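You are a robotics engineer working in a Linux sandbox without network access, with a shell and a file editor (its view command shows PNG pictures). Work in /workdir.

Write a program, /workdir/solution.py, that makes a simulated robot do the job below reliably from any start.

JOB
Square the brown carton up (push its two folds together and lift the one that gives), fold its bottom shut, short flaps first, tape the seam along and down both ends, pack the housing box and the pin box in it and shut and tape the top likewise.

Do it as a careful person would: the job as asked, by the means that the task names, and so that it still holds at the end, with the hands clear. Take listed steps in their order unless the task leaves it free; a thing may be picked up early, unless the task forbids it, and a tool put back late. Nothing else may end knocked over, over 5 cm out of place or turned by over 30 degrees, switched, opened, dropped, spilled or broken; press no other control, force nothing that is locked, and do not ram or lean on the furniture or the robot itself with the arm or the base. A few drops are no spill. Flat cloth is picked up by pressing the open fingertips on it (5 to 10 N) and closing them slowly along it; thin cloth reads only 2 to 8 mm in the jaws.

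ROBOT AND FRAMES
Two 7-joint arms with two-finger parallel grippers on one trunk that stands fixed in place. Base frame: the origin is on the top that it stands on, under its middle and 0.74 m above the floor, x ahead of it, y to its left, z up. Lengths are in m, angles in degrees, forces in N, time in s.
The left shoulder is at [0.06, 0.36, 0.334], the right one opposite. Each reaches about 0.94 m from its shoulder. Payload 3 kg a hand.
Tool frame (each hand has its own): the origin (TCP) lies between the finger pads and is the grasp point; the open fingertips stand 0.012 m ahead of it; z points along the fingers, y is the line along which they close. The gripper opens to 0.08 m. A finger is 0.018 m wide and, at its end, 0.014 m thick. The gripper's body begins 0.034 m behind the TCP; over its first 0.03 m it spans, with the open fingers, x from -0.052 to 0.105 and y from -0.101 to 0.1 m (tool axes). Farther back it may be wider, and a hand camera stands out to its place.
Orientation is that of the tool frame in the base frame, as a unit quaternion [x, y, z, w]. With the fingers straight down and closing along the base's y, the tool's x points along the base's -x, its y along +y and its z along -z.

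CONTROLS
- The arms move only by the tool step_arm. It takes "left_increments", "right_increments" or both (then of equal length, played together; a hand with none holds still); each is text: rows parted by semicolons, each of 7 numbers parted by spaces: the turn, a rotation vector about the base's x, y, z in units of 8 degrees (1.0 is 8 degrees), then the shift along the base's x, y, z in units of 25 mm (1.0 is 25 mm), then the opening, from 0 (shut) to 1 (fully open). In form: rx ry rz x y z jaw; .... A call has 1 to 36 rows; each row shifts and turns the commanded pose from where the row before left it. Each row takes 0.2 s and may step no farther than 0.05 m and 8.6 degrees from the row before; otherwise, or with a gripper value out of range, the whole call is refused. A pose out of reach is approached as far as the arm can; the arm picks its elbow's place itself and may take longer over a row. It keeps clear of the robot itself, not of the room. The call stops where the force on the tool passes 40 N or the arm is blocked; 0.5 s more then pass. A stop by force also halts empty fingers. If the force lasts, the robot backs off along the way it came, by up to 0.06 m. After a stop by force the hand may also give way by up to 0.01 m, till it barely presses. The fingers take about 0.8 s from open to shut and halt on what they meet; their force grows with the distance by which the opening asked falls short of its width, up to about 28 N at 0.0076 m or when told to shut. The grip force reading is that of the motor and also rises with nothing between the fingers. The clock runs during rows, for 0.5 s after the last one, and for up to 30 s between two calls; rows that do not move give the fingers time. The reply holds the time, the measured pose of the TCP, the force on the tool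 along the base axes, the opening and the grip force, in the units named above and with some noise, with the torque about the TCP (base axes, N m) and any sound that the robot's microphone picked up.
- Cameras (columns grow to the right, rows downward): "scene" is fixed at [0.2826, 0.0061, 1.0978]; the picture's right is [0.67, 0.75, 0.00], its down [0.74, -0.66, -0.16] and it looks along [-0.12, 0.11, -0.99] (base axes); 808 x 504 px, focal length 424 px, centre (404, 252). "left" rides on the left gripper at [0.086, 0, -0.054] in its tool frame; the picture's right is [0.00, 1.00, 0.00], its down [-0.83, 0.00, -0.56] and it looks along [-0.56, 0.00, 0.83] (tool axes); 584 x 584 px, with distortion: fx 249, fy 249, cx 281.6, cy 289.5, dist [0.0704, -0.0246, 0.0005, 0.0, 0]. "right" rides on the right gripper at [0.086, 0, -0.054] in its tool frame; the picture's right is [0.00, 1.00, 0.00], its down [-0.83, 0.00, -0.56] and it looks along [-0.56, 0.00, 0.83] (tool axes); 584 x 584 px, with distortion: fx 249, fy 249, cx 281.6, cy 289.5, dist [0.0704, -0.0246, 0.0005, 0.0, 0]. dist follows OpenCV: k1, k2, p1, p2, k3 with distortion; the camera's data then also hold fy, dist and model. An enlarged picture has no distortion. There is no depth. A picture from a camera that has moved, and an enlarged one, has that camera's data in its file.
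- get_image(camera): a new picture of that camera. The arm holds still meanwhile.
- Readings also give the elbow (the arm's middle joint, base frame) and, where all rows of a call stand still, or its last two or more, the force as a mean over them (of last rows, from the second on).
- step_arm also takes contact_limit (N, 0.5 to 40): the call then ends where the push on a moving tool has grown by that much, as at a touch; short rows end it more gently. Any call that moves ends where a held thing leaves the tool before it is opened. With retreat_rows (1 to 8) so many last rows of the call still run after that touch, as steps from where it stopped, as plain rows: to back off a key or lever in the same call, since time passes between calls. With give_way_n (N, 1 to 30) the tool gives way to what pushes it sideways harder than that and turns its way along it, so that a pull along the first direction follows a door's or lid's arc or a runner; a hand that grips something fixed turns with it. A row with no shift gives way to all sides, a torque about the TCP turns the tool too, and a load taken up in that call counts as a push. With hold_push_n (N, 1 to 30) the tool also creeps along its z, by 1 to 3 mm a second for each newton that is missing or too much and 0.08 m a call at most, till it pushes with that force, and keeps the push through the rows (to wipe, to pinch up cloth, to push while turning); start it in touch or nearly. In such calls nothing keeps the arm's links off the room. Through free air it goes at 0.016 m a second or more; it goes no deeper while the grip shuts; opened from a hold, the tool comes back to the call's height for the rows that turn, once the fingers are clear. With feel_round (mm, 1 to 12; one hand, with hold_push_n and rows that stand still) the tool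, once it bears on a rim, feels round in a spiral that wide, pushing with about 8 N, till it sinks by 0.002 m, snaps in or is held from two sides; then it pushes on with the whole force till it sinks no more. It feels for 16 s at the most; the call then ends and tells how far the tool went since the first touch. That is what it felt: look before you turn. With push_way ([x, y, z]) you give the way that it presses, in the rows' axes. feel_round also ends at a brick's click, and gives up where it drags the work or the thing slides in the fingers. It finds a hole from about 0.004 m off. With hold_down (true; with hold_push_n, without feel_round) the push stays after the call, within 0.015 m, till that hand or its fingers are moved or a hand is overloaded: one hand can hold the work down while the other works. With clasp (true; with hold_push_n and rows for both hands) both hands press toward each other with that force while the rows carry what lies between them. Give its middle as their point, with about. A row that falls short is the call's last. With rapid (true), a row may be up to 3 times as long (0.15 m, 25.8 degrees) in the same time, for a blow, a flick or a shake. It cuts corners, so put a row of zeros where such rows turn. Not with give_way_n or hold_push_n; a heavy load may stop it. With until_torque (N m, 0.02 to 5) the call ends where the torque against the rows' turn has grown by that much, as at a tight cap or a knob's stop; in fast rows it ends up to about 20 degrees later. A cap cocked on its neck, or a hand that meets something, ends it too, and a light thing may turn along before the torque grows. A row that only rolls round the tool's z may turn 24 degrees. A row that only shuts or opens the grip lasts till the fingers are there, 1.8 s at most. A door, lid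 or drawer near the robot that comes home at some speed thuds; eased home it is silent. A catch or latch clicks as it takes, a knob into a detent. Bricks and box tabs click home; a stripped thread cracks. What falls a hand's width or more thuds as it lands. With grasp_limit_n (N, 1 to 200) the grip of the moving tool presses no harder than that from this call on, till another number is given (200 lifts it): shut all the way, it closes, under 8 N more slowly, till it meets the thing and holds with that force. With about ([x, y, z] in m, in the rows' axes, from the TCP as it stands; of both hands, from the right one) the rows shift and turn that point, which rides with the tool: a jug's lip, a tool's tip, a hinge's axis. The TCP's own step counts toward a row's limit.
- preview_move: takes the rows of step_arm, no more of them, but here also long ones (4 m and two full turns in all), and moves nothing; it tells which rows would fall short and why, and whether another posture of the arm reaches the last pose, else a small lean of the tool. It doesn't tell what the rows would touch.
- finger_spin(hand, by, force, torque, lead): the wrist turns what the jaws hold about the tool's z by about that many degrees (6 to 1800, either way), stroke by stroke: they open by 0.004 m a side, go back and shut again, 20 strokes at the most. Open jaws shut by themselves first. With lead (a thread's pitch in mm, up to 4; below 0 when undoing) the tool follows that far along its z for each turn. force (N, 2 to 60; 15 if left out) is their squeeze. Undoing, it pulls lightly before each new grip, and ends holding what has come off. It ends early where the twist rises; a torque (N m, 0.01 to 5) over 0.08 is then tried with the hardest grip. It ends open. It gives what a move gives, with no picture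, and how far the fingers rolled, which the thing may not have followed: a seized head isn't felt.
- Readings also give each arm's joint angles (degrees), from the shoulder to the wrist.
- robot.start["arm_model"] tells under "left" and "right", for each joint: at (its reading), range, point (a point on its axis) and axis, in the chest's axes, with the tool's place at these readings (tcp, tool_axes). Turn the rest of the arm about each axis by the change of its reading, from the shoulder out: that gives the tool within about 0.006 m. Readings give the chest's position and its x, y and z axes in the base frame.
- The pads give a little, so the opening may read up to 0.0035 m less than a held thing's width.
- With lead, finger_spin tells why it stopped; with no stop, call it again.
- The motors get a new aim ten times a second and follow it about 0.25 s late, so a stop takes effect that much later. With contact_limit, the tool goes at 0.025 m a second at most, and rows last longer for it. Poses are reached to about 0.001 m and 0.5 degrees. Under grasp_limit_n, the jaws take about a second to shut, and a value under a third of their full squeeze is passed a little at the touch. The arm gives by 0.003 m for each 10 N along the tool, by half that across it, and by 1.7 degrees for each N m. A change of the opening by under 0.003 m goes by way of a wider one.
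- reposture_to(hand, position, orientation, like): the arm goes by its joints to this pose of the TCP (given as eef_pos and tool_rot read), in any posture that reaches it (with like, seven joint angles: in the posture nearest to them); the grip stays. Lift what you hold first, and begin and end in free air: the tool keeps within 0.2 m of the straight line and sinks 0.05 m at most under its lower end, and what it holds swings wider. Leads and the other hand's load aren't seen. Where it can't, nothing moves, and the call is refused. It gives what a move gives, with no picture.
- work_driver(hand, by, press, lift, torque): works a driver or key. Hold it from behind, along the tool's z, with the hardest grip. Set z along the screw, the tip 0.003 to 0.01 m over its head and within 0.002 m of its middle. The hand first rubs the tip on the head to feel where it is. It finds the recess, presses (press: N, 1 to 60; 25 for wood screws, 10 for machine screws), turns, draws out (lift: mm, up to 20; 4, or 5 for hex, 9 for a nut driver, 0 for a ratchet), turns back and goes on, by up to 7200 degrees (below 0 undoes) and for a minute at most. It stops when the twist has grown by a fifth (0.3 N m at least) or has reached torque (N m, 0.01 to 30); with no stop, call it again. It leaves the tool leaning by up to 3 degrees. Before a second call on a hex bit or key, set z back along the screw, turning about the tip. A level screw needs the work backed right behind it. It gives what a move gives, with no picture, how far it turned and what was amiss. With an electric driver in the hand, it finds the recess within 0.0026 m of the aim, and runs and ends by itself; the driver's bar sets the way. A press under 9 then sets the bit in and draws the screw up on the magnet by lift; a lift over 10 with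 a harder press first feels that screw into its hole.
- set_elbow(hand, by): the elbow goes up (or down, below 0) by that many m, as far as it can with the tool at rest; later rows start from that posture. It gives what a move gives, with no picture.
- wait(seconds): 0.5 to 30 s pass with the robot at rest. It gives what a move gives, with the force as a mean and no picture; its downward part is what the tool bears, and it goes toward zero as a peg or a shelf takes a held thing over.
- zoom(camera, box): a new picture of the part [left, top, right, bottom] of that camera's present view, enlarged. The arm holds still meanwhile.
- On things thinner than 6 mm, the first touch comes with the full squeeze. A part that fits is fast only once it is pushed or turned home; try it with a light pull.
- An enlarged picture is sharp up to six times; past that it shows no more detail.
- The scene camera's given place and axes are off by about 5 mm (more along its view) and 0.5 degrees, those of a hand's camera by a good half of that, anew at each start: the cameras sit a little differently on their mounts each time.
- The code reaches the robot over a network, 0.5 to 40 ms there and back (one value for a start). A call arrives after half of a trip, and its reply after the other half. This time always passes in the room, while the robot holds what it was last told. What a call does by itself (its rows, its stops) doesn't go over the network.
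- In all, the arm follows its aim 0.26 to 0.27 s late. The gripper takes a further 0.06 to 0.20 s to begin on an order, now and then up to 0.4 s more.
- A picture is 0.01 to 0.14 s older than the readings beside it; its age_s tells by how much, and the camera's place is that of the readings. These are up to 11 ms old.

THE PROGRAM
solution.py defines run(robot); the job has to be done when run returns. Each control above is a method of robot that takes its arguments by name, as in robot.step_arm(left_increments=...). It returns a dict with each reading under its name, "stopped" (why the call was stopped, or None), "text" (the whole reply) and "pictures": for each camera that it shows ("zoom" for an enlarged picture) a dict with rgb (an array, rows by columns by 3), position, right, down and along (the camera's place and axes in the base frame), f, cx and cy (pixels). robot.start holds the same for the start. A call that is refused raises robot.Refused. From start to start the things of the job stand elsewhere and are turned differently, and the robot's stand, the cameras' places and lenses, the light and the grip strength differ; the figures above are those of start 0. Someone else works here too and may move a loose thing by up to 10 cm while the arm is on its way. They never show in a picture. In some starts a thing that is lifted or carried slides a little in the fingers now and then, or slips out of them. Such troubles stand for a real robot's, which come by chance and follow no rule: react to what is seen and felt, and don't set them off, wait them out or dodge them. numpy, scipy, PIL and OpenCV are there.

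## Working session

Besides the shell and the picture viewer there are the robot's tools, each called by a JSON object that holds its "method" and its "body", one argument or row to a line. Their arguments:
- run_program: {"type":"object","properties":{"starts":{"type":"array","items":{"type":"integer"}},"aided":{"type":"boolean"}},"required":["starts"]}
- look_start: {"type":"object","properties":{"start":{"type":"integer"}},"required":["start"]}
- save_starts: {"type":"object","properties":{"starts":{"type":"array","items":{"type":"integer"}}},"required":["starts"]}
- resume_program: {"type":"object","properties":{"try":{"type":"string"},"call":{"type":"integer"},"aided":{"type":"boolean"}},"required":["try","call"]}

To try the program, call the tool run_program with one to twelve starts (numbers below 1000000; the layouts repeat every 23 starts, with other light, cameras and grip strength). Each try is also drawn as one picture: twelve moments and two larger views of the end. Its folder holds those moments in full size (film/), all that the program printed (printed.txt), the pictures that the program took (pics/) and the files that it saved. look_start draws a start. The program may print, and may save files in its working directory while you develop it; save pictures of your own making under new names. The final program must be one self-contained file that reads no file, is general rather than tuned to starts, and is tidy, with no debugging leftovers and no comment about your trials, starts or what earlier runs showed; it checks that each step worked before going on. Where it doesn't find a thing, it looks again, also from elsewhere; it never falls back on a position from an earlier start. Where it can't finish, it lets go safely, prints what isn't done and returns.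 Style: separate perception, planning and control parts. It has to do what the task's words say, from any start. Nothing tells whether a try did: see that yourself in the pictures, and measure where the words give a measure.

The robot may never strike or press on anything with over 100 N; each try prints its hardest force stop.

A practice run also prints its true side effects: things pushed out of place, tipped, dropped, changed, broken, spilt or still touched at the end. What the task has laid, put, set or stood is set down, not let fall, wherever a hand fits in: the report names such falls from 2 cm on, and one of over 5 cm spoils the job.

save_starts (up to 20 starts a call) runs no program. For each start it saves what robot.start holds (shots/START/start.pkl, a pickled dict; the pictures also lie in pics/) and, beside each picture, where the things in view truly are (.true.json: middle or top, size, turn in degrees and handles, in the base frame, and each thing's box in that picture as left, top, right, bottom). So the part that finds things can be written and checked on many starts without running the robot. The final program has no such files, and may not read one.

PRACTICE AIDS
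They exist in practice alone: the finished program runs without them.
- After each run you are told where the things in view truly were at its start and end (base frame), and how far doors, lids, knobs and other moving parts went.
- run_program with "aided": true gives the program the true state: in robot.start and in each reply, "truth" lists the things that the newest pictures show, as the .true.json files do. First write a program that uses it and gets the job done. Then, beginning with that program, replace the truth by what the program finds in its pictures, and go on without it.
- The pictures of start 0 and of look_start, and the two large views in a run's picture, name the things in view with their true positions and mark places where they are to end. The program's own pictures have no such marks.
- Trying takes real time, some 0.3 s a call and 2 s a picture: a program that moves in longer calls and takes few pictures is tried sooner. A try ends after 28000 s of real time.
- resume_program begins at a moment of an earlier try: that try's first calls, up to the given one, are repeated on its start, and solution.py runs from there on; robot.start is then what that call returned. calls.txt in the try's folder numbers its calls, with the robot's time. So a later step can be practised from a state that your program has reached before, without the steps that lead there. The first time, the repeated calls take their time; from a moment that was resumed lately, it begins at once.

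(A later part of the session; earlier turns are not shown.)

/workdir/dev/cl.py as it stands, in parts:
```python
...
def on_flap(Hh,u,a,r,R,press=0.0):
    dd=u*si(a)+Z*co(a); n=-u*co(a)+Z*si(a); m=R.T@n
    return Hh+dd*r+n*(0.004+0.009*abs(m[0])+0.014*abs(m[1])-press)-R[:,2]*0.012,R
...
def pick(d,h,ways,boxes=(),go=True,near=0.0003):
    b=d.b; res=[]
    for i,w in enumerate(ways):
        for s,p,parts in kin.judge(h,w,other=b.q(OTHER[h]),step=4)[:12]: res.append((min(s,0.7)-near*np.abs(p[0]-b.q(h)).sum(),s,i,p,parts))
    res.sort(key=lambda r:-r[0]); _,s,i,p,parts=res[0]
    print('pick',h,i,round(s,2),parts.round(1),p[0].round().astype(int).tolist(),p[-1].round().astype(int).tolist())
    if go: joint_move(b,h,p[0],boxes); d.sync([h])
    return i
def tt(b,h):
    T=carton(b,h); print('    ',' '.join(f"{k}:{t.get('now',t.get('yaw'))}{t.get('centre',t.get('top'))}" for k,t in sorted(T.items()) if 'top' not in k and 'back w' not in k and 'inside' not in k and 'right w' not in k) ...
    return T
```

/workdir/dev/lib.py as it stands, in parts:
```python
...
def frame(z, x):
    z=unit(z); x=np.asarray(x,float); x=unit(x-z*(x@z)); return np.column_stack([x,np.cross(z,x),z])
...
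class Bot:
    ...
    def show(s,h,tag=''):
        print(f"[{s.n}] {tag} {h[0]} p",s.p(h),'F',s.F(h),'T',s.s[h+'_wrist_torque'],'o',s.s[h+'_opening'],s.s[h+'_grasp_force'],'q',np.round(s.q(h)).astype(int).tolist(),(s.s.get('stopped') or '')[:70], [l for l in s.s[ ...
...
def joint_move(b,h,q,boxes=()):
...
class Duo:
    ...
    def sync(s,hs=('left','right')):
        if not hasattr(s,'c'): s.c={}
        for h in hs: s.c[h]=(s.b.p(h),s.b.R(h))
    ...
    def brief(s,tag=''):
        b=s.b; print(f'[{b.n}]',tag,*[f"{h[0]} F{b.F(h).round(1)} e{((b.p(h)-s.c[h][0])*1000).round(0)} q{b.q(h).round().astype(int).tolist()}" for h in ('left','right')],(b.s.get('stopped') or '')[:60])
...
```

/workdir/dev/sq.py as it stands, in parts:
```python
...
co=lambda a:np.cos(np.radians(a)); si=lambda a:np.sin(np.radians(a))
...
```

{"method": "resume_program", "body": {
  "try": "029_start0",
  "call": 150,
  "aided": true
}}

```text
start 0: the program ran to its end; ended at 347 s after 28 calls; force stops 0; side effects: dp carton right bottom is still touched; picture: runs/030_start0/film.png
truly, at the start (base frame, m): housing box middle [0.196, -0.172, 0.015], turned -57.0 degrees; brown carton inside top [0.16, 0.165, 0.089], turned 90.0 degrees; pin box middle [0.043, -0.122, 0.02], turned -80.0 degrees; brown carton back bottom flap middle [0.209, 0.335, 0.012], turned to 0.0 degrees (shut 90.0, open 0.0)
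truly, at the end (base frame, m): brown carton middle [0.3, 0.054, 0.136], turned 87.0 degrees; housing box middle [0.15, 0.78, 0.015], turned 0.0 degrees; brown carton inside top [0.213, 0.058, 0.181], turned 87.0 degrees; pin box middle [0.03, -0.178, 0.02], turned -116.0 degrees; brown carton right bottom flap middle [0.216, 0.143, 0.201], turned to 65.6 degrees (shut 90.0, open 0.0); brown carton front bottom flap middle [0.301, 0.054, 0.23], turned to -1.4 degrees (shut 90.0, open 0.0); brown carton back bottom flap middle [0.126, 0.067, 0.23], turned to -1.1 degrees (shut 90.0, open 0.0); brown carton right wall middle [0.218, 0.182, 0.136], turned to 88.1 degrees (shut 90.0, open 0.0); brown carton left bottom flap middle [0.21, -0.022, 0.202], turned to 64.2 degrees (shut 90.0, open 0.0); brown carton back wall middle [0.126, 0.067, 0.137], turned to 91.9 degrees (shut 90.0, open 0.0); brown carton left wall middle [0.207, -0.061, 0.137], turned to 88.1 degrees (shut 90.0, open 0.0); brown carton front top flap middle [0.298, 0.054, 0.043], turned to 2.0 degrees (shut 90.0, open 0.0); brown carton back top flap middle [0.127, 0.067, 0.043], turned to 0.3 degrees (shut 90.0, open 0.0); brown carton left top flap middle [0.207, -0.061, 0.047], turned to 0.2 degrees (shut 90.0, open 0.0)
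truly, parts that move: brown carton back bottom flap turns from 90 (shut) to 0 (open) degrees: 0 at the start, -6.3 to 0 on the way, -1.1 at the end; brown carton front bottom flap turns from 90 (shut) to 0 (open) degrees: -0 at the start, -3 to -0 on the way, -1.4 at the end; brown carton right bottom flap turns from 90 (shut) to 0 (open) degrees: -0 at the start, -0.1 to 65.6 on the way, 65.6 at the end; brown carton right wall turns from 90 (shut) to 0 (open) degrees: 77.4 at the start, 77.4 to 88.2 on the way, 88.1 at the end; brown carton left bottom flap turns from 90 (shut) to 0 (open) degrees: 1 at the start, 1 to 120.2 on the way, 64.2 at the end; brown carton left wall turns from 90 (shut) to 0 (open) degrees: 77.4 at the start, 77.4 to 88.2 on the way, 88.1 at the end; brown carton back wall turns from 90 (shut) to 0 (open) degrees: 102.6 at the start, 91.8 to 102.6 on the way, 91.9 at the end; brown carton left top flap turns from 90 (shut) to 0 (open) degrees: 0.2 at the start, 0.2 to 0.2 on the way, 0.2 at the end
ackF:-1.1[0.121, 0.061, 0.23] frontF:-1.5[0.295, 0.045, 0.23] leftF:84.4[0.205, -0.026, 0.187] leftW:87.9[0.201, -0.069, 0.136] rightF:-0.1[0.215, 0.175, 0.226]
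110 [-1.2  0.1  3.8] None
     :87.0[0.294, 0.045, 0.136] backF:-1.1[0.121, 0.06, 0.23] frontF:-1.5[0.296, 0.045, 0.23] leftF:99.3[0.205, -0.027, 0.176] leftW:87.9[0.201, -0.069, 0.136] rightF:-0.1[0.215, 0.174, 0.226]
130 [-0.9  0.1  4.6] None
     :87.0[0.295, 0.045, 0.136] backF:-1.1[0.121, 0.06, 0.23] frontF:-1.5[0.296, 0.044, 0.23] leftF:120.2[0.205, -0.032, 0.162] leftW:87.9[0.201, -0.069, 0.136] rightF:-0.1[0.215, 0.174, 0.226]
back [ 0.2 -0.9  0.1]
     :87.0[0.295, 0.045, 0.137] backF:-1.1[0.121, 0.061, 0.23] frontF:-1.4[0.296, 0.045, 0.23] leftF:64.5[0.205, -0.03, 0.202] leftW:87.7[0.201, -0.069, 0.137] rightF:-0.1[0.215, 0.175, 0.226]
     :87.0[0.295, 0.045, 0.137] backF:-1.1[0.121, 0.061, 0.23] frontF:-1.4[0.296, 0.045, 0.23] leftF:64.5[0.205, -0.03, 0.202] leftW:87.7[0.201, -0.069, 0.137] rightF:-0.1[0.215, 0.175, 0.226]
[17] edge l F[-0.1 -0.3  0.2] e[0. 0. 0.] q[14, -62, 33, 169, 30, 72, 18] r F[0.  0.7 0. ] e[0. 0. 0.] q[-19, -25, -1, 125, 0, 70, -20] stopped in row 13 (left hand): the force on the tool changed
[0.2407 0.1732 0.2814] [0.2409 0.173  0.2845]
     :87.0[0.295, 0.045, 0.137] backF:-1.1[0.121, 0.061, 0.23] frontF:-1.4[0.296, 0.045, 0.23] leftF:64.4[0.205, -0.03, 0.202] leftW:87.7[0.201, -0.069, 0.137] rightF:0.0[0.215, 0.175, 0.226]
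10 [0.3 1.7 4.5]
     :87.0[0.296, 0.045, 0.136] backF:-1.1[0.122, 0.059, 0.23] frontF:-1.4[0.297, 0.045, 0.23] leftF:64.4[0.206, -0.031, 0.202] leftW:88.2[0.202, -0.07, 0.137] rightF:8.9[0.215, 0.167, 0.226]
20 [0.9 0.8 9.8]
     :87.0[0.296, 0.045, 0.136] backF:-1.1[0.122, 0.059, 0.23] frontF:-1.4[0.297, 0.045, 0.23] leftF:64.4[0.206, -0.031, 0.202] leftW:88.2[0.202, -0.07, 0.137] rightF:18.4[0.215, 0.16, 0.224]
30 [-1.5 -0.6 10. ]
     :87.0[0.297, 0.046, 0.137] backF:-1.1[0.123, 0.061, 0.231] frontF:-1.4[0.298, 0.047, 0.231] leftF:64.4[0.207, -0.029, 0.204] leftW:88.1[0.204, -0.069, 0.139] rightF:31.0[0.215, 0.153, 0.22]
45 [-1.4 -1.2  5.9]
     :87.0[0.299, 0.05, 0.141] backF:-1.1[0.125, 0.069, 0.235] frontF:-1.4[0.3, 0.053, 0.234] leftF:64.4[0.209, -0.023, 0.209] leftW:87.9[0.205, -0.064, 0.145] rightF:50.8[0.216, 0.149, 0.211]
60 [-0.7  0.8  3.4]
     :87.0[0.3, 0.054, 0.136] backF:-1.1[0.126, 0.067, 0.23] frontF:-1.4[0.301, 0.054, 0.23] leftF:64.2[0.21, -0.022, 0.202] leftW:88.1[0.207, -0.061, 0.137] rightF:65.6[0.216, 0.143, 0.201]
```

```bash
cd /workdir; head -12 runs/030_start0/printed.txt | cut -c1-700; python dev/sheet.py 30 -c 3 -h 400 2>&1; ls runs/030_start0/pics | tr '\n' ' '
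```

```text
     :87.0[0.295, 0.042, 0.137] backF:-1.1[0.122, 0.059, 0.23] frontF:-1.5[0.297, 0.042, 0.23] leftF:48.8[0.205, -0.039, 0.212] leftW:87.7[0.202, -0.071, 0.137] rightF:-0.1[0.216, 0.172, 0.226]
{'name': 'brown carton left bottom flap', 'centre': [0.205, -0.039, 0.212], 'handles': [[0.18, -0.01, 0.235]], 'moves': 'turns', 'axis': [-1.0, 0.1, 0.0], 'pivot': [0.202, -0.071, 0.183], 'now': 48.8, 'shut_open': [90.0, 0.0]} {'name': 'brown carton right bottom flap', 'centre': [0.216, 0.172, 0.226], 'handles': [[0.243, 0.17, 0.261]], 'moves': 'turns', 'axis': [1.0, -0.1, 0.0], 'pivot': [0.216, 0.172, 0.183], 'now': -0.1, 'shut_open': [90.0, 0.0]} {'name': 'brown carton front bottom flap', 'centre': [0.297, 0.042, 0.23], 'handles': [[0.295, 0.003, 0.265]], 'moves': 'turns', 'axis': [-0.06, -1.0, 0.0], 'pivot': [0.295, 0.042, 0.187], 'now': -1.5, 'shut_open': [90.0, 0.0]}
[2] at l F[ 0.  -0.8  0.5] e[1. 0. 0.] q[-1, -33, 67, 145, 37, 55, 37] r F[-0.2 -0.2  0.6] e[ 0. -0.  0.] q[-19, -25, -1, 125, 0, 70, -20] 
     :87.0[0.295, 0.042, 0.137] backF:-1.1[0.122, 0.059, 0.23] frontF:-1.5[0.297, 0.042, 0.23] leftF:48.8[0.205, -0.039, 0.212] leftW:87.7[0.202, -0.071, 0.137] rightF:-0.1[0.216, 0.172, 0.226]
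70 [ 0.6 -1.6  0.9] None
     :87.0[0.295, 0.045, 0.137] backF:-1.1[0.121, 0.061, 0.23] frontF:-1.5[0.296, 0.045, 0.23] leftF:65.8[0.205, -0.03, 0.201] leftW:88.0[0.201, -0.069, 0.137] rightF:-0.1[0.215, 0.175, 0.226]
90 [0.3 1.8 3. ] None
     :87.0[0.294, 0.045, 0.137] backF:-1.1[0.121, 0.061, 0.23] frontF:-1.5[0.295, 0.045, 0.23] leftF:84.4[0.205, -0.026, 0.187] leftW:87.9[0.201, -0.069, 0.136] rightF:-0.1[0.215, 0.175, 0.226]
110 [-1.2  0.1  3.8] None
     :87.0[0.294, 0.045, 0.136] backF:-1.1[0.121, 0.06, 0.23] frontF:-1.5[0.296, 0.045, 0.23] leftF:99.3[0.205, -0.027, 0.176] leftW:87.9[0.201, -0.069, 0.136] rightF:-0.1[0.215, 0.174, 0.226]
130 [-0.9  0.1  4.6] None
     :87.0[0.295, 0.045, 0.136] backF:-1.1[0.121, 0.06, 0.23] frontF:-1.5[0.296, 0.044, 0.23] leftF:120.2[0.205, -0.032, 0.162] leftW:87.9[0.201, -0.069, 0.136] rightF:-0.1[0.215, 0.174, 0.226]
/workdir/runs/030_start0 15
193_left.json 193_left.png 194_left.json 194_left.png 196_left.json 196_left.png 199_left.json 199_left.png 201_left.json 201_left.png 203_left.json 203_left.png 205_left.json 205_left.png 207_left.json 207_left.png 209_left.json 209_left.png 213_left.json 213_left.png 215_left.json 215_left.png 217_left.json 217_left.png 219_left.json 219_left.png 221_left.json 221_left.png 223_left.json 223_left.png 
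```

```bash
cd /workdir
cat > solution.py <<'E'
import sys; sys.path.insert(0,'/workdir/dev')
from cl import *
def run(robot):
    b=Bot(robot); d=Duo(b); b.jaw['left']=0; b.jaw['right']=0; HS=('left','right'); h='left'
    T=tt(b,h); R=b.R(h); off=X*0.026
    u=-rot(Z,-2)@Y; Hh=np.array(T['right bottom flap']['pivot'])+u*0.002
    P=lambda a,r=0.055:on_flap(Hh+off,u,a,r,R)
    d.go(left=[P(x) for x in range(70,131,10)],v=0.004,settle=5); print(b.F(h),b.s['stopped']); tt(b,h)
    d.go(left=[P(x) for x in range(120,59,-10)],v=0.008); d.rel(h,Z*0.12,v=0.02); T=tt(b,h)
    u=rot(Z,-3)@-X; Hh=np.array(T['front bottom flap']['pivot'])+u*0.002
    top=Hh+Z*(0.085+0.012)-u*0.004
    def way(R): return [(top+Z*0.03,R),(top+Z*0.008,R)]+[(top+u*0.083*si(a)-Z*0.085*(1-co(a)),R) for a in (0,20,40)]+[on_flap(Hh,u,a,0.055,R) for a in (60,90)]
    ways=[way(frame(-Z,s*np.cross(u,Z))) for s in (1,-1)]
    w=ways[pick(d,h,ways,[(A(0.21,0.06,0.135),np.eye(3),A(0.1,0.135,0.135))])]; R=w[0][1]
    d.go(left=w[1]); d.mv(h,top-Z*0.006,v=0.001,contact_limit=2); d.brief('edge'); print(b.p(h),top)
    p0=b.p(h); d.sync()
    for a in (5,10,15,20,30,45,60):
        d.mv(h,p0+u*0.083*si(a)-Z*(0.085*(1-co(a))+0.0007),v=0.003,settle=4); print(a,b.F(h)); T=tt(b,h)
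    if T['front bottom flap']['now']>40:
        Hh=np.array(T['front bottom flap']['pivot'])+u*0.002
        for a in (75,90,95,100):
            d.go(left=on_flap(Hh,u,a,0.06,R),v=0.003,settle=4); print(a,b.F(h)); T=tt(b,h)
    d.rel(h,Z*0.1,v=0.01); tt(b,h)
E
wc -l runs/030_start0/calls.txt
```

```text
178 runs/030_start0/calls.txt
```

{"method": "resume_program", "body": {
  "try": "030_start0",
  "call": 178,
  "aided": true
}}

```text
start 0: the program ran to its end; ended at 382 s after 26 calls; force stops 2, the hardest at 46 N; side effects: none; picture: runs/031_start0/film.png
truly, at the start (base frame, m): housing box middle [0.196, -0.172, 0.015], turned -57.0 degrees; brown carton inside top [0.16, 0.165, 0.089], turned 90.0 degrees; pin box middle [0.043, -0.122, 0.02], turned -80.0 degrees; brown carton back bottom flap middle [0.209, 0.335, 0.012], turned to 0.0 degrees (shut 90.0, open 0.0)
truly, at the end (base frame, m): brown carton middle [0.266, 0.091, 0.136], turned 90.0 degrees; housing box middle [0.15, 0.78, 0.015], turned 0.0 degrees; brown carton inside top [0.179, 0.09, 0.181], turned 90.0 degrees; pin box middle [0.03, -0.178, 0.02], turned -116.0 degrees; brown carton front bottom flap middle [0.265, 0.091, 0.23], turned to 1.2 degrees (shut 90.0, open 0.0); brown carton right bottom flap middle [0.179, 0.176, 0.206], turned to 58.2 degrees (shut 90.0, open 0.0); brown carton left bottom flap middle [0.18, 0.008, 0.202], turned to 64.4 degrees (shut 90.0, open 0.0); brown carton back bottom flap middle [0.091, 0.091, 0.23], turned to -1.4 degrees (shut 90.0, open 0.0); brown carton left wall middle [0.179, -0.031, 0.136], turned to 89.6 degrees (shut 90.0, open 0.0); brown carton right wall middle [0.179, 0.213, 0.136],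 turned to 89.6 degrees (shut 90.0, open 0.0); brown carton back wall middle [0.092, 0.091, 0.136], turned to 90.4 degrees (shut 90.0, open 0.0); brown carton front top flap middle [0.271, 0.091, 0.043], turned to -6.4 degrees (shut 90.0, open 0.0); brown carton left top flap middle [0.179, -0.031, 0.046], turned to 0.4 degrees (shut 90.0, open 0.0); brown carton back top flap middle [0.095, 0.091, 0.043], turned to 3.7 degrees (shut 90.0, open 0.0)
truly, parts that move: brown carton back bottom flap turns from 90 (shut) to 0 (open) degrees: 0 at the start, -2.5 to 0 on the way, -1.4 at the end; brown carton left bottom flap turns from 90 (shut) to 0 (open) degrees: 48.8 at the start, 48.8 to 120.2 on the way, 64.4 at the end; brown carton left wall turns from 90 (shut) to 0 (open) degrees: 87.7 at the start, 87.7 to 89.6 on the way, 89.6 at the end; brown carton front bottom flap turns from 90 (shut) to 0 (open) degrees: -1.5 at the start, -1.5 to 4.9 on the way, 1.2 at the end; brown carton back wall turns from 90 (shut) to 0 (open) degrees: 92.3 at the start, 90.4 to 92.3 on the way, 90.4 at the end; brown carton left top flap turns from 90 (shut) to 0 (open) degrees: 0.2 at the start, 0.2 to 0.4 on the way, 0.4 at the end; brown carton right bottom flap turns from 90 (shut) to 0 (open) degrees: -0.1 at the start, -0.1 to 109.7 on the way, 58.2 at the end; brown carton front top flap turns from 90 (shut) to 0 (open) degrees: 1.4 at the start, -14.8 to 2.9 on the way, -6.4 at the end
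23] leftF:64.2[0.21, -0.022, 0.202] leftW:88.1[0.207, -0.061, 0.137] rightF:65.6[0.216, 0.143, 0.201]
[-0.3 -1.8  4.1] None
     :90.0[0.306, 0.09, 0.132] backF:-2.5[0.133, 0.095, 0.23] frontF:-1.4[0.309, 0.09, 0.226] leftF:75.6[0.222, 0.012, 0.192] leftW:88.4[0.219, -0.03, 0.134] rightF:109.7[0.219, 0.174, 0.167]
     :90.0[0.304, 0.09, 0.132] backF:-1.4[0.132, 0.094, 0.23] frontF:-1.4[0.307, 0.09, 0.226] leftF:64.4[0.22, 0.009, 0.2] leftW:88.6[0.217, -0.03, 0.134] rightF:58.3[0.218, 0.177, 0.204]
pick left 0 0.62 [0.6 1.  5.6 1.5] [-21, -63, 58, 148, 50, 82, -87] [-10, -66, 72, 162, 65, 73, -85]
[10] edge l F[ 0.1 -0.6 -0.1] e[0. 0. 0.] q[-17, -57, 60, 151, 49, 75, -85] r F[ 0.1 -0.6  1. ] e[0. 0. 0.] q[-19, -25, -1, 125, 0, 70, -20] stopped in row 10 (left hand): the force on the tool changed
[0.3067 0.0891 0.2811] [0.307  0.0899 0.28  ]
5 [1.  1.  3.9]
     :90.0[0.304, 0.09, 0.132] backF:-1.4[0.132, 0.094, 0.23] frontF:0.9[0.306, 0.09, 0.226] leftF:64.4[0.22, 0.009, 0.2] leftW:88.5[0.217, -0.03, 0.134] rightF:58.2[0.218, 0.177, 0.204]
10 [2.4 0.2 6.2]
     :90.0[0.302, 0.091, 0.132] backF:-1.4[0.13, 0.094, 0.23] frontF:3.4[0.302, 0.091, 0.226] leftF:64.4[0.217, 0.009, 0.2] leftW:89.0[0.215, -0.03, 0.134] rightF:58.2[0.217, 0.177, 0.204]
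15 [3.7 0.6 9.8]
     :90.0[0.298, 0.091, 0.132] backF:-1.4[0.125, 0.092, 0.23] frontF:4.8[0.296, 0.091, 0.226] leftF:64.5[0.212, 0.009, 0.2] leftW:89.6[0.21, -0.03, 0.134] rightF:58.2[0.212, 0.177, 0.204]
20 [ 6.5  2.5 11.9]
     :90.0[0.291, 0.091, 0.132] backF:-1.4[0.119, 0.092, 0.23] frontF:4.8[0.29, 0.091, 0.226] leftF:64.5[0.206, 0.009, 0.2] leftW:89.6[0.205, -0.03, 0.134] rightF:58.2[0.206, 0.177, 0.204]
30 [ 8.9  3.2 26.4]
     :90.0[0.282, 0.091, 0.132] backF:-1.4[0.108, 0.092, 0.228] frontF:4.9[0.279, 0.091, 0.226] leftF:64.6[0.196, 0.008, 0.199] leftW:89.6[0.195, -0.031, 0.133] rightF:58.2[0.196, 0.176, 0.203]
45 [ 0.6  0.7 13. ]
     :90.0[0.278, 0.09, 0.136] backF:-1.4[0.104, 0.091, 0.23] frontF:4.6[0.275, 0.09, 0.23] leftF:64.4[0.192, 0.008, 0.202] leftW:89.6[0.192, -0.031, 0.136] rightF:58.2[0.191, 0.176, 0.206]
60 [ 0.5  0.5 12.8]
     :90.0[0.266, 0.09, 0.136] backF:-1.4[0.092, 0.091, 0.23] frontF:3.4[0.264, 0.09, 0.229] leftF:64.4[0.18, 0.008, 0.201] leftW:89.5[0.18, -0.031, 0.136] rightF:58.2[0.18, 0.176, 0.206]
     :90.0[0.266, 0.091, 0.136] backF:-1.4[0.091, 0.091, 0.23] frontF:1.2[0.265, 0.091, 0.23] leftF:64.4[0.18, 0.008, 0.202] leftW:89.6[0.179, -0.031, 0.136] rightF:58.2[0.179, 0.176, 0.206]
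```

```bash
cd /workdir
cat >> dev/cl.py <<'E'
def crease_way(Hh,u,R,o=0.07,r=0.062,depth=0.036):
    """inner finger (along u) presses the flap down at radius r; returns TCP way"""
    W=[]
    for a in range(40,91,10):
        e=Hh+(u*si(a)+Z*co(a))*r+(-u*co(a)+Z*si(a))*0.004; W.append((e-u*(o/2+0.014)+Z*0.012,R))
    r-=0.014
    for a in np.linspace(90,90+np.degrees(np.arcsin(depth/r)),5)[1:]:
        e=Hh+(u*si(a)+Z*co(a))*r+(-u*co(a)+Z*si(a))*0.004; W.append((e-u*(o/2)+Z*0.012,R))
    return W
E
cat > solution.py <<'E'
import sys; sys.path.insert(0,'/workdir/dev')
from cl import *
def run(robot):
    b=Bot(robot); d=Duo(b); b.jaw['left']=0; b.jaw['right']=0; HS=('left','right'); h='left'
    box=[(A(0.18,0.09,0.135),np.eye(3),A(0.1,0.135,0.135))]
    for h,u,Hh in (('left',Y,A(0.179,-0.029,0.183)),('right',-Y,A(0.179,0.211,0.183))):
        ways=[]
        for s in (1,-1):
            R=frame(-Z,s*X); W=crease_way(Hh-X*s*0.026,u,R); ways.append([up(W[0],0.06)]+W)
        w=ways[pick(d,h,ways,box)]
        d.mv(h,jaw=0.07/0.08,settle=2); d.go(**{h:w[1:7]},v=0.005,settle=3); d.brief('90'); tt(b,h)
        d.go(**{h:w[7:]},v=0.004,settle=3); d.brief('135'); tt(b,h)
        for o in (0.045,0.03,0.022,0.016):
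            d.mv(h,jaw=o/0.08,settle=3); b.show(h); tt(b,h)
        d.mv(h,jaw=0.07/0.08,settle=3); tt(b,h)
        d.go(**{h:w[-2:5:-1]},v=0.005); d.rel(h,Z*0.12,v=0.01); T=tt(b,h)
        joint_move(b,h,PARK,box); d.sync()
E
wc -l runs/031_start0/calls.txt
```

```text
204 runs/031_start0/calls.txt
```

{"method": "resume_program", "body": {
  "try": "031_start0",
  "call": 204,
  "aided": true
}}

```text
start 0: the program ran to its end; ended at 451 s after 49 calls; force stops 2, the hardest at 46 N; side effects: none; picture: runs/032_start0/film.png
truly, at the start (base frame, m): housing box middle [0.196, -0.172, 0.015], turned -57.0 degrees; brown carton inside top [0.16, 0.165, 0.089], turned 90.0 degrees; pin box middle [0.043, -0.122, 0.02], turned -80.0 degrees; brown carton back bottom flap middle [0.209, 0.335, 0.012], turned to 0.0 degrees (shut 90.0, open 0.0)
truly, at the end (base frame, m): brown carton middle [0.208, 0.098, 0.136], turned 103.0 degrees; housing box middle [0.15, 0.78, 0.015], turned 0.0 degrees; brown carton inside top [0.124, 0.079, 0.181], turned 103.0 degrees; pin box middle [0.03, -0.178, 0.02], turned -116.0 degrees
truly, parts that move: brown carton back bottom flap turns from 90 (shut) to 0 (open) degrees: 0 at the start, -2.5 to 0 on the way, -1.3 at the end; brown carton right bottom flap turns from 90 (shut) to 0 (open) degrees: 65.6 at the start, 57.9 to 109.7 on the way, 57.9 at the end; brown carton front bottom flap turns from 90 (shut) to 0 (open) degrees: -1.4 at the start, -1.4 to 4.9 on the way, 0.9 at the end; brown carton right wall turns from 90 (shut) to 0 (open) degrees: 88.1 at the start, 87.7 to 89.6 on the way, 87.7 at the end; brown carton left bottom flap turns from 90 (shut) to 0 (open) degrees: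 64.2 at the start, 64.2 to 158.5 on the way, 90.2 at the end; brown carton back wall turns from 90 (shut) to 0 (open) degrees: 91.9 at the start, 90.4 to 92.3 on the way, 92.3 at the end; brown carton left wall turns from 90 (shut) to 0 (open) degrees: 88.1 at the start, 87.7 to 89.6 on the way, 87.7 at the end; brown carton front top flap turns from 90 (shut) to 0 (open) degrees: 2 at the start, -14.8 to 2 on the way, -4.9 at the end
.  61.  81.] {'base': 0.101, 'post': 0.149, 'self': 0.27, 'fold': 0.132, 'table': 0.269, 'other': 0.008} z [0.35 0.35 0.34 0.34 0.33 0.33 0.33 0.32 0.32 0.31 0.31 0.31] [0.205  0.2232 0.3051]
[26] 90 l F[ 0.5  0.6 -0.4] e[ 0. -0.  0.] q[-20, -25, 0, 125, 0, 70, -20] r F[-0.8 -0.2  4. ] e[18. 14. 56.] q[43, 15, 33, 114, -10, 54, 81] 
     :102.0[0.226, 0.102, 0.136] backF:-1.3[0.054, 0.07, 0.23] frontF:2.0[0.224, 0.102, 0.23] leftF:90.3[0.158, 0.009, 0.183] leftW:88.3[0.166, -0.033, 0.136] rightF:57.9[0.121, 0.169, 0.206]
[28] 135 l F[ 0.5 -0.1  1.1] e[ 1. -0.  0.] q[-20, -25, 0, 125, 0, 70, -20] r F[ 0.  -0.6 -0.6] e[17. 14. 54.] q[45, 20, 32, 113, -14, 50, 83] 
     :103.0[0.209, 0.099, 0.136] backF:-1.3[0.037, 0.066, 0.23] frontF:0.9[0.208, 0.099, 0.23] leftF:90.2[0.142, 0.006, 0.183] leftW:88.1[0.15, -0.037, 0.136] rightF:57.9[0.104, 0.165, 0.206]
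[30]  r p [0.2224 0.2256 0.2155] F [-0.1  0.  -0.9] T [0.0, 0.03, -0.01] o 0.0452 0.1 q [45, 20, 32, 113, -14, 50, 83]  
     :103.0[0.209, 0.099, 0.136] backF:-1.3[0.037, 0.066, 0.23] frontF:0.9[0.208, 0.099, 0.23] leftF:90.2[0.142, 0.006, 0.183] leftW:88.1[0.15, -0.037, 0.136] rightF:57.9[0.104, 0.165, 0.206]
[32]  r p [0.2223 0.2256 0.2155] F [0.3 0.2 0.2] T [-0.01, -0.02, 0.02] o 0.0301 0.2 q [45, 20, 32, 113, -14, 50, 83]  
     :103.0[0.209, 0.099, 0.136] backF:-1.3[0.037, 0.066, 0.23] frontF:0.9[0.208, 0.099, 0.23] leftF:90.2[0.142, 0.006, 0.183] leftW:88.1[0.15, -0.037, 0.136] rightF:57.9[0.104, 0.165, 0.206]
[34]  r p [0.2223 0.2256 0.2155] F [-0.3  0.3 -0.1] T [-0.01, 0.01, 0.04] o 0.0217 0.0 q [45, 20, 32, 113, -14, 50, 83]  
     :103.0[0.209, 0.099, 0.136] backF:-1.3[0.037, 0.066, 0.23] frontF:0.9[0.208, 0.099, 0.23] leftF:90.2[0.142, 0.006, 0.183] leftW:88.1[0.15, -0.037, 0.136] rightF:57.9[0.104, 0.165, 0.206]
[36]  r p [0.2223 0.2256 0.2155] F [ 0.4 -0.4 -0.9] T [0.01, -0.01, 0.01] o 0.0158 0.0 q [45, 20, 32, 113, -14, 50, 83]  
     :103.0[0.209, 0.099, 0.136] backF:-1.3[0.037, 0.066, 0.23] frontF:0.9[0.208, 0.099, 0.23] leftF:90.2[0.142, 0.006, 0.183] leftW:88.1[0.15, -0.037, 0.136] rightF:57.9[0.104, 0.165, 0.206]
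     :103.0[0.209, 0.099, 0.136] backF:-1.3[0.037, 0.066, 0.23] frontF:0.9[0.208, 0.099, 0.23] leftF:90.2[0.142, 0.006, 0.183] leftW:88.1[0.15, -0.037, 0.136] rightF:57.9[0.104, 0.165, 0.206]
     :103.0[0.208, 0.098, 0.136] backF:-1.3[0.037, 0.065, 0.23] frontF:0.9[0.208, 0.098, 0.23] leftF:90.2[0.142, 0.005, 0.183] leftW:87.7[0.15, -0.037, 0.136] rightF:57.9[0.103, 0.165, 0.206]
```

```bash
cd /workdir; head -32 runs/032_start0/printed.txt | cut -c1-260; grep -n "" runs/032_start0/calls.txt | sed -n '204,260p' | awk '{printf "%s %s; ", $1,$4}'
```

```text
pick left 0 0.86 [0.9 0.9 2.9 1.4] [36, -28, 39, 145, 20, 59, -119] [30, -10, 49, 156, 14, 31, -113]
[3] 90 l F[-0.2  0.4  1.4] e[-0.  0.  1.] q[38, -19, 41, 156, 19, 40, -118] r F[0.  0.  0.6] e[0. 0. 0.] q[-19, -25, -1, 125, 0, 70, -20] 
     :90.0[0.266, 0.091, 0.136] backF:-1.4[0.092, 0.093, 0.23] frontF:1.2[0.266, 0.091, 0.23] leftF:87.5[0.18, 0.013, 0.185] leftW:89.2[0.18, -0.03, 0.136] rightF:58.1[0.179, 0.177, 0.206]
[5] 135 l F[-1.2  0.8  3.9] e[ 0. -0.  1.] q[33, -9, 45, 156, 12, 32, -112] r F[-0.6 -0.9 -0.3] e[-0. -0.  0.] q[-19, -25, -1, 125, 0, 70, -20] 
     :90.0[0.266, 0.09, 0.136] backF:-1.4[0.092, 0.092, 0.23] frontF:1.2[0.266, 0.09, 0.23] leftF:133.9[0.18, 0.0, 0.153] leftW:88.9[0.18, -0.031, 0.136] rightF:58.1[0.179, 0.176, 0.206]
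[7]  l p [ 0.1532 -0.0291  0.1622] F [-0.6  1.1  3.6] T [0.11, 0.02, -0.02] o 0.0449 0.6 q [34, -9, 45, 156, 13, 32, -113]  
     :90.0[0.266, 0.077, 0.136] backF:-1.4[0.091, 0.08, 0.23] frontF:1.2[0.265, 0.077, 0.23] leftF:134.3[0.18, -0.012, 0.153] leftW:88.8[0.18, -0.043, 0.136] rightF:58.1[0.178, 0.164, 0.206]
[9]  l p [ 0.1539 -0.0299  0.1627] F [-0.6 -1.4  2.1] T [0.0, 0.02, -0.01] o 0.031 3.1 q [34, -9, 45, 155, 13, 32, -113]  
     :91.0[0.266, 0.078, 0.136] backF:-1.4[0.091, 0.078, 0.23] frontF:1.2[0.265, 0.078, 0.23] leftF:140.2[0.181, -0.016, 0.15] leftW:88.7[0.181, -0.044, 0.136] rightF:58.0[0.177, 0.163, 0.206]
[11]  l p [ 0.1535 -0.0296  0.1623] F [-1.4  0.1  3.7] T [0.03, 0.0, -0.04] o 0.0225 4.4 q [34, -9, 45, 156, 12, 32, -113]  
     :91.0[0.265, 0.083, 0.136] backF:-1.4[0.09, 0.083, 0.23] frontF:1.2[0.264, 0.083, 0.23] leftF:150.0[0.18, -0.018, 0.146] leftW:88.8[0.18, -0.039, 0.136] rightF:58.0[0.176, 0.168, 0.206]
[13]  l p [ 0.1535 -0.0294  0.1623] F [-0.3 -0.9  1. ] T [0.01, -0.01, -0.04] o 0.0165 4.2 q [34, -9, 45, 156, 12, 32, -113]  
     :91.0[0.265, 0.086, 0.136] backF:-1.4[0.09, 0.086, 0.23] frontF:1.2[0.264, 0.086, 0.23] leftF:158.5[0.18, -0.02, 0.143] leftW:88.7[0.18, -0.036, 0.136] rightF:58.0[0.176, 0.171, 0.206]
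     :92.0[0.264, 0.079, 0.136] backF:-1.4[0.089, 0.078, 0.23] frontF:1.2[0.263, 0.079, 0.23] leftF:125.7[0.18, -0.008, 0.158] leftW:88.5[0.181, -0.043, 0.136] rightF:57.9[0.174, 0.164, 0.206]
     :92.0[0.263, 0.078, 0.136] backF:-1.4[0.089, 0.077, 0.23] frontF:1.2[0.262, 0.078, 0.23] leftF:90.4[0.18, -0.001, 0.183] leftW:88.5[0.18, -0.044, 0.136] rightF:57.9[0.173, 0.163, 0.206]
pick right 1 0.08 [1.6 0.1 4.5 1.5] [46, 12, 32, 109, -7, 61, 81] [48, 23, 28, 118, -16, 43, 86]
  refused right [ 12.  -6.  17. 117.  -4.  65.  31.] [ 46.  12.  32. 109.  -7.  61.  81.] {'base': 0.101, 'post': 0.149, 'self': 0.268, 'fold': 0.13, 'table': 0.269, 'other': 0.008} z [0.4  0.39 0.38 0.37 0.36 0.35 0.35 0.34 0.33 0.32 0.31 0.31] [0.205  0.2232
  refused right [ 24.   3.  30. 113.  -6.  63.  56.] [ 46.  12.  32. 109.  -7.  61.  81.] {'base': 0.101, 'post': 0.149, 'self': 0.27, 'fold': 0.132, 'table': 0.269, 'other': 0.008} z [0.35 0.35 0.34 0.34 0.33 0.33 0.33 0.32 0.32 0.31 0.31 0.31] [0.205  0.2232
  refused right [ 24.   3.  30. 113.  -6.  63.  56.] [ 46.  12.  32. 109.  -7.  61.  81.] {'base': 0.101, 'post': 0.149, 'self': 0.27, 'fold': 0.132, 'table': 0.269, 'other': 0.008} z [0.35 0.35 0.34 0.34 0.33 0.33 0.33 0.32 0.32 0.31 0.31 0.31] [0.205  0.2232
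  refused right [ 24.   3.  30. 113.  -6.  63.  56.] [ 46.  12.  32. 109.  -7.  61.  81.] {'base': 0.101, 'post': 0.149, 'self': 0.27, 'fold': 0.132, 'table': 0.269, 'other': 0.008} z [0.35 0.35 0.34 0.34 0.33 0.33 0.33 0.32 0.32 0.31 0.31 0.31] [0.205  0.2232
  refused right [ 24.   3.  30. 113.  -6.  63.  56.] [ 46.  12.  32. 109.  -7.  61.  81.] {'base': 0.101, 'post': 0.149, 'self': 0.27, 'fold': 0.132, 'table': 0.269, 'other': 0.008} z [0.35 0.35 0.34 0.34 0.33 0.33 0.33 0.32 0.32 0.31 0.31 0.31] [0.205  0.2232
[26] 90 l F[ 0.5  0.6 -0.4] e[ 0. -0.  0.] q[-20, -25, 0, 125, 0, 70, -20] r F[-0.8 -0.2  4. ] e[18. 14. 56.] q[43, 15, 33, 114, -10, 54, 81] 
     :102.0[0.226, 0.102, 0.136] backF:-1.3[0.054, 0.07, 0.23] frontF:2.0[0.224, 0.102, 0.23] leftF:90.3[0.158, 0.009, 0.183] leftW:88.3[0.166, -0.033, 0.136] rightF:57.9[0.121, 0.169, 0.206]
[28] 135 l F[ 0.5 -0.1  1.1] e[ 1. -0.  0.] q[-20, -25, 0, 125, 0, 70, -20] r F[ 0.  -0.6 -0.6] e[17. 14. 54.] q[45, 20, 32, 113, -14, 50, 83] 
     :103.0[0.209, 0.099, 0.136] backF:-1.3[0.037, 0.066, 0.23] frontF:0.9[0.208, 0.099, 0.23] leftF:90.2[0.142, 0.006, 0.183] leftW:88.1[0.15, -0.037, 0.136] rightF:57.9[0.104, 0.165, 0.206]
[30]  r p [0.2224 0.2256 0.2155] F [-0.1  0.  -0.9] T [0.0, 0.03, -0.01] o 0.0452 0.1 q [45, 20, 32, 113, -14, 50, 83]  
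     :103.0[0.209, 0.099, 0.136] backF:-1.3[0.037, 0.066, 0.23] frontF:0.9[0.208, 0.099, 0.23] leftF:90.2[0.142, 0.006, 0.183] leftW:88.1[0.15, -0.037, 0.136] rightF:57.9[0.104, 0.165, 0.206]
[32]  r p [0.2223 0.2256 0.2155] F [0.3 0.2 0.2] T [-0.01, -0.02, 0.02] o 0.0301 0.2 q [45, 20, 32, 113, -14, 50, 83]  
     :103.0[0.209, 0.099, 0.136] backF:-1.3[0.037, 0.066, 0.23] frontF:0.9[0.208, 0.099, 0.23] leftF:90.2[0.142, 0.006, 0.183] leftW:88.1[0.15, -0.037, 0.136] rightF:57.9[0.104, 0.165, 0.206]
[34]  r p [0.2223 0.2256 0.2155] F [-0.3  0.3 -0.1] T [-0.01, 0.01, 0.04] o 0.0217 0.0 q [45, 20, 32, 113, -14, 50, 83]  
     :103.0[0.209, 0.099, 0.136] backF:-1.3[0.037, 0.066, 0.23] frontF:0.9[0.208, 0.099, 0.23] leftF:90.2[0.142, 0.006, 0.183] leftW:88.1[0.15, -0.037, 0.136] rightF:57.9[0.104, 0.165, 0.206]
[36]  r p [0.2223 0.2256 0.2155] F [ 0.4 -0.4 -0.9] T [0.01, -0.01, 0.01] o 0.0158 0.0 q [45, 20, 32, 113, -14, 50, 83]  
204:204 get_image; 205:205 reposture_to; 206:206 step_arm; 207:207 step_arm; 208:208 get_image; 209:209 step_arm; 210:210 get_image; 211:211 step_arm; 212:212 get_image; 213:213 step_arm; 214:214 get_image; 215:215 step_arm; 216:216 get_image; 217:217 step_arm; 218:218 get_image; 219:219 step_arm; 220:220 get_image; 221:221 step_arm; 222:222 step_arm; 223:223 get_image; 224:224 reposture_to; 225:225 reposture_to; 226:226 reposture_to; 227:227 reposture_to; 228:228 step_arm; 229:229 step_arm; 230:230 step_arm; 231:231 get_image; 232:232 step_arm; 233:233 get_image; 234:234 step_arm; 235:235 get_image; 236:236 step_arm; 237:237 get_image; 238:238 step_arm; 239:239 get_image; 240:240 step_arm; 241:241 get_image; 242:242 step_arm; 243:243 get_image; 244:244 step_arm; 245:245 step_arm; 246:246 get_image; 247:247 reposture_to; 248:248 reposture_to; 
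```

```bash
cd /workdir
cat >> dev/cl.py <<'E'
AWAY=A(-55,-15,0,110,0,80,-20)
def edge_fold(d,h,Hh,u,R,last=90,report=None):
    b=d.b; top=Hh+Z*(0.086+0.012)-u*0.004
    d.mv(h,top+Z*0.006,R); d.mv(h,top-Z*0.006,v=0.001,contact_limit=2); p0=b.p(h); print('touch',(p0-top).round(4)); p0=top+Z*(p0-top)[2]
    W=[(p0+u*(0.086*si(a)+0.004*(1-co(a)))+Z*(0.086*(co(a)-1)+0.004*si(a)-0.0008*min(1,a/5)),R) for a in range(0,last+1,5)]
    for i in (range(0,len(W),3) if report else [0]):
        d.go(**{h:W[i:i+3] if report else W},v=0.004,settle=3); print(min(last,5*i+10),b.F(h))
        if report: tt(b,h)
    return W
def edge_way(Hh,u,R,last=90):
    top=Hh+Z*(0.086+0.012)-u*0.004
    return [(top+Z*0.03,R)]+[(top+u*0.086*si(a)-Z*0.086*(1-co(a)),R) for a in range(0,last+1,15)]
E
cat > solution.py <<'E'
import sys; sys.path.insert(0,'/workdir/dev')
from cl import *
def run(robot):
    b=Bot(robot); d=Duo(b); b.jaw['left']=0.87; b.jaw['right']=0; HS=('left','right'); h='left'
    box=[(A(0.176,0.08,0.135),np.eye(3),A(0.1,0.135,0.135))]
    joint_move(b,h,AWAY,box); d.sync()
    for h,u,Hh in (('right',rot(Z,2)@-Y,A(0.172,0.198,0.183)),):
        ways=[]
        for s in (1,-1):
            v=np.cross(u,Z); R=frame(-Z,s*v); W=crease_way(Hh-v*s*0.026,u,R); ways.append([up(W[0],0.06)]+W)
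        w=ways[pick(d,h,ways,box)]
        d.mv(h,jaw=0.07/0.08,settle=2); d.go(**{h:w[1:]},v=0.005,settle=1); d.brief('135')
        d.mv(h,jaw=0.015/0.08,settle=3); b.show(h); tt(b,h)
        d.mv(h,jaw=0.07/0.08,settle=3)
        d.go(**{h:w[-2:5:-1]},v=0.005); d.rel(h,Z*0.12,jaw=0,v=0.01); T=tt(b,h)
    for name,sg in (('back',1),('front',-1)):
        t=T[name+' bottom flap']; u=rot(Z,T['']['yaw']-90)@X*sg; Hh=np.array(t['centre'])+u*0.002; Hh[2]=0.187
        ways=[edge_way(Hh,u,frame(-Z,s*np.cross(u,Z)),75) for s in (1,-1)]
        w=ways[pick(d,h,ways,box)]
        W=edge_fold(d,h,Hh,u,w[0][1],90,report=name=='back'); tt(b,h)
        d.go(**{h:W[-2:7:-1]},v=0.008); d.rel(h,Z*0.06); T=tt(b,h)
E
```

```text
(no output)
```

{"method": "resume_program", "body": {
  "try": "032_start0",
  "call": 223,
  "aided": true
}}

```text
start 0: the program ran to its end; ended at 474 s after 47 calls; force stops 9, the hardest at 51 N; side effects: dp carton front bottom is still touched; picture: runs/033_start0/film.png
truly, at the start (base frame, m): housing box middle [0.196, -0.172, 0.015], turned -57.0 degrees; brown carton inside top [0.16, 0.165, 0.089], turned 90.0 degrees; pin box middle [0.043, -0.122, 0.02], turned -80.0 degrees; brown carton back bottom flap middle [0.209, 0.335, 0.012], turned to 0.0 degrees (shut 90.0, open 0.0)
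truly, at the end (base frame, m): brown carton middle [0.26, 0.095, 0.195], turned 90.0 degrees; housing box middle [0.15, 0.78, 0.015], turned 0.0 degrees; brown carton inside top [0.169, 0.095, 0.23], turned 90.0 degrees; pin box middle [0.03, -0.178, 0.02], turned -116.0 degrees; brown carton front bottom flap middle [0.252, 0.095, 0.288], turned to -2.9 degrees (shut 90.0, open 0.0); brown carton right bottom flap middle [0.165, 0.184, 0.255], turned to 58.1 degrees (shut 90.0, open 0.0); brown carton left bottom flap middle [0.17, 0.02, 0.232], turned to 89.6 degrees (shut 90.0, open 0.0); brown carton back bottom flap middle [0.077, 0.102, 0.269], turned to -0.5 degrees (shut 90.0, open 0.0); brown carton left wall middle [0.174, -0.023, 0.185], turned to 87.7 degrees (shut 90.0, open 0.0); brown carton right wall middle [0.174, 0.22, 0.186], turned to 87.7 degrees (shut 90.0, open 0.0); brown carton back wall middle [0.088, 0.102, 0.176], turned to 92.3 degrees (shut 90.0, open 0.0); brown carton front top flap middle [0.275, 0.095, 0.102], turned to -6.6 degrees (shut 90.0, open 0.0); brown carton left top flap middle [0.183, -0.024, 0.096], turned to -1.0 degrees (shut 90.0, open 0.0); brown carton right top flap middle [0.184, 0.22, 0.096], turned to 1.4 degrees (shut 90.0, open 0.0); brown carton back top flap middle [0.098, 0.102, 0.083], turned to -0.1 degrees (shut 90.0, open 0.0)
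truly, parts that move: brown carton back bottom flap turns from 90 (shut) to 0 (open) degrees: 0 at the start, -2.9 to 8 on the way, -0.5 at the end; brown carton front bottom flap turns from 90 (shut) to 0 (open) degrees: 1.2 at the start, -2.9 to 1.8 on the way, -2.9 at the end; brown carton right bottom flap turns from 90 (shut) to 0 (open) degrees: 58.2 at the start, 57.6 to 58.2 on the way, 58.1 at the end; brown carton left bottom flap turns from 90 (shut) to 0 (open) degrees: 64.4 at the start, 64.4 to 158.5 on the way, 89.6 at the end; brown carton left wall turns from 90 (shut) to 0 (open) degrees: 89.6 at the start, 87.7 to 92.1 on the way, 87.7 at the end; brown carton right wall turns from 90 (shut) to 0 (open) degrees: 89.6 at the start, 87.7 to 92.1 on the way, 87.7 at the end; brown carton back wall turns from 90 (shut) to 0 (open) degrees: 90.4 at the start, 87.9 to 92.3 on the way, 92.3 at the end; brown carton front top flap turns from 90 (shut) to 0 (open) degrees: -6.4 at the start, -8.4 to 6.6 on the way, -6.6 at the end
 0.9 3.1 1.4] [-32, 29, 126, 138, -26, 62, 17] [-28, 20, 106, 142, -26, 46, 5]
touch [0.0006 0.0001 0.0002]
10 [-1.8 -0.2  5.2]
     :93.0[0.247, 0.089, 0.136] backF:1.5[0.074, 0.086, 0.23] frontF:0.1[0.247, 0.089, 0.23] leftF:89.7[0.165, 0.009, 0.183] leftW:88.2[0.166, -0.034, 0.136] rightF:57.6[0.155, 0.173, 0.206]
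25 [-2.9 -3.3 15.6]
     :92.0[0.259, 0.098, 0.136] backF:7.0[0.091, 0.088, 0.23] frontF:0.1[0.259, 0.098, 0.23] leftF:89.7[0.174, 0.014, 0.183] leftW:91.6[0.176, -0.029, 0.136] rightF:57.9[0.171, 0.178, 0.206]
40 [-4.2 -9.6 36.4]
     :92.0[0.279, 0.101, 0.136] backF:8.0[0.11, 0.089, 0.226] frontF:0.1[0.277, 0.101, 0.23] leftF:89.7[0.193, 0.016, 0.181] leftW:92.1[0.197, -0.027, 0.134] rightF:58.1[0.19, 0.18, 0.204]
55 [-0.3 -2.2 10.4]
     :92.0[0.282, 0.101, 0.137] backF:3.5[0.111, 0.09, 0.23] frontF:0.1[0.282, 0.101, 0.23] leftF:89.6[0.197, 0.017, 0.183] leftW:91.7[0.2, -0.026, 0.136] rightF:58.1[0.194, 0.181, 0.206]
70 [ 0.  -0.3 10.3]
     :92.0[0.294, 0.101, 0.137] backF:1.2[0.121, 0.092, 0.23] frontF:0.1[0.293, 0.101, 0.23] leftF:89.6[0.209, 0.018, 0.183] leftW:90.9[0.211, -0.025, 0.136] rightF:58.1[0.204, 0.182, 0.206]
85 [ 0.8 -0.6 11.2]
     :90.0[0.303, 0.095, 0.133] backF:-2.9[0.128, 0.093, 0.229] frontF:0.1[0.304, 0.096, 0.226] leftF:89.6[0.216, 0.016, 0.181] leftW:90.6[0.216, -0.027, 0.134] rightF:58.1[0.217, 0.18, 0.204]
90 [-0.2 -0.7 12.7]
     :90.0[0.303, 0.094, 0.132] backF:-1.0[0.13, 0.094, 0.229] frontF:0.1[0.304, 0.094, 0.226] leftF:89.6[0.217, 0.016, 0.181] leftW:89.8[0.216, -0.027, 0.134] rightF:58.1[0.217, 0.18, 0.204]
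     :90.0[0.303, 0.094, 0.132] backF:-1.0[0.13, 0.094, 0.229] frontF:0.1[0.304, 0.094, 0.226] leftF:89.6[0.217, 0.016, 0.181] leftW:89.8[0.216, -0.027, 0.134] rightF:58.1[0.217, 0.18, 0.204]
     :90.0[0.305, 0.094, 0.132] backF:-0.5[0.132, 0.095, 0.23] frontF:0.1[0.306, 0.094, 0.226] leftF:89.6[0.219, 0.016, 0.181] leftW:89.6[0.217, -0.027, 0.134] rightF:58.1[0.219, 0.18, 0.204]
pick right 1 1.46 [1.8 3.5 2.9 1.5] [-33, 27, 101, 125, -29, 64, -7] [-24, 22, 94, 137, -30, 48, 2]
touch [ 0.     -0.0001 -0.0037]
10 [1.3 0.4 5.9]
     :90.0[0.259, 0.096, 0.136] backF:-0.5[0.085, 0.103, 0.23] frontF:1.8[0.258, 0.096, 0.23] leftF:89.6[0.174, 0.021, 0.183] leftW:87.7[0.172, -0.022, 0.136] rightF:58.2[0.171, 0.185, 0.206]
     :90.0[0.26, 0.095, 0.195] backF:-0.5[0.077, 0.102, 0.269] frontF:-2.9[0.252, 0.095, 0.288] leftF:89.6[0.17, 0.02, 0.232] leftW:87.7[0.174, -0.023, 0.185] rightF:58.1[0.165, 0.184, 0.255]
```

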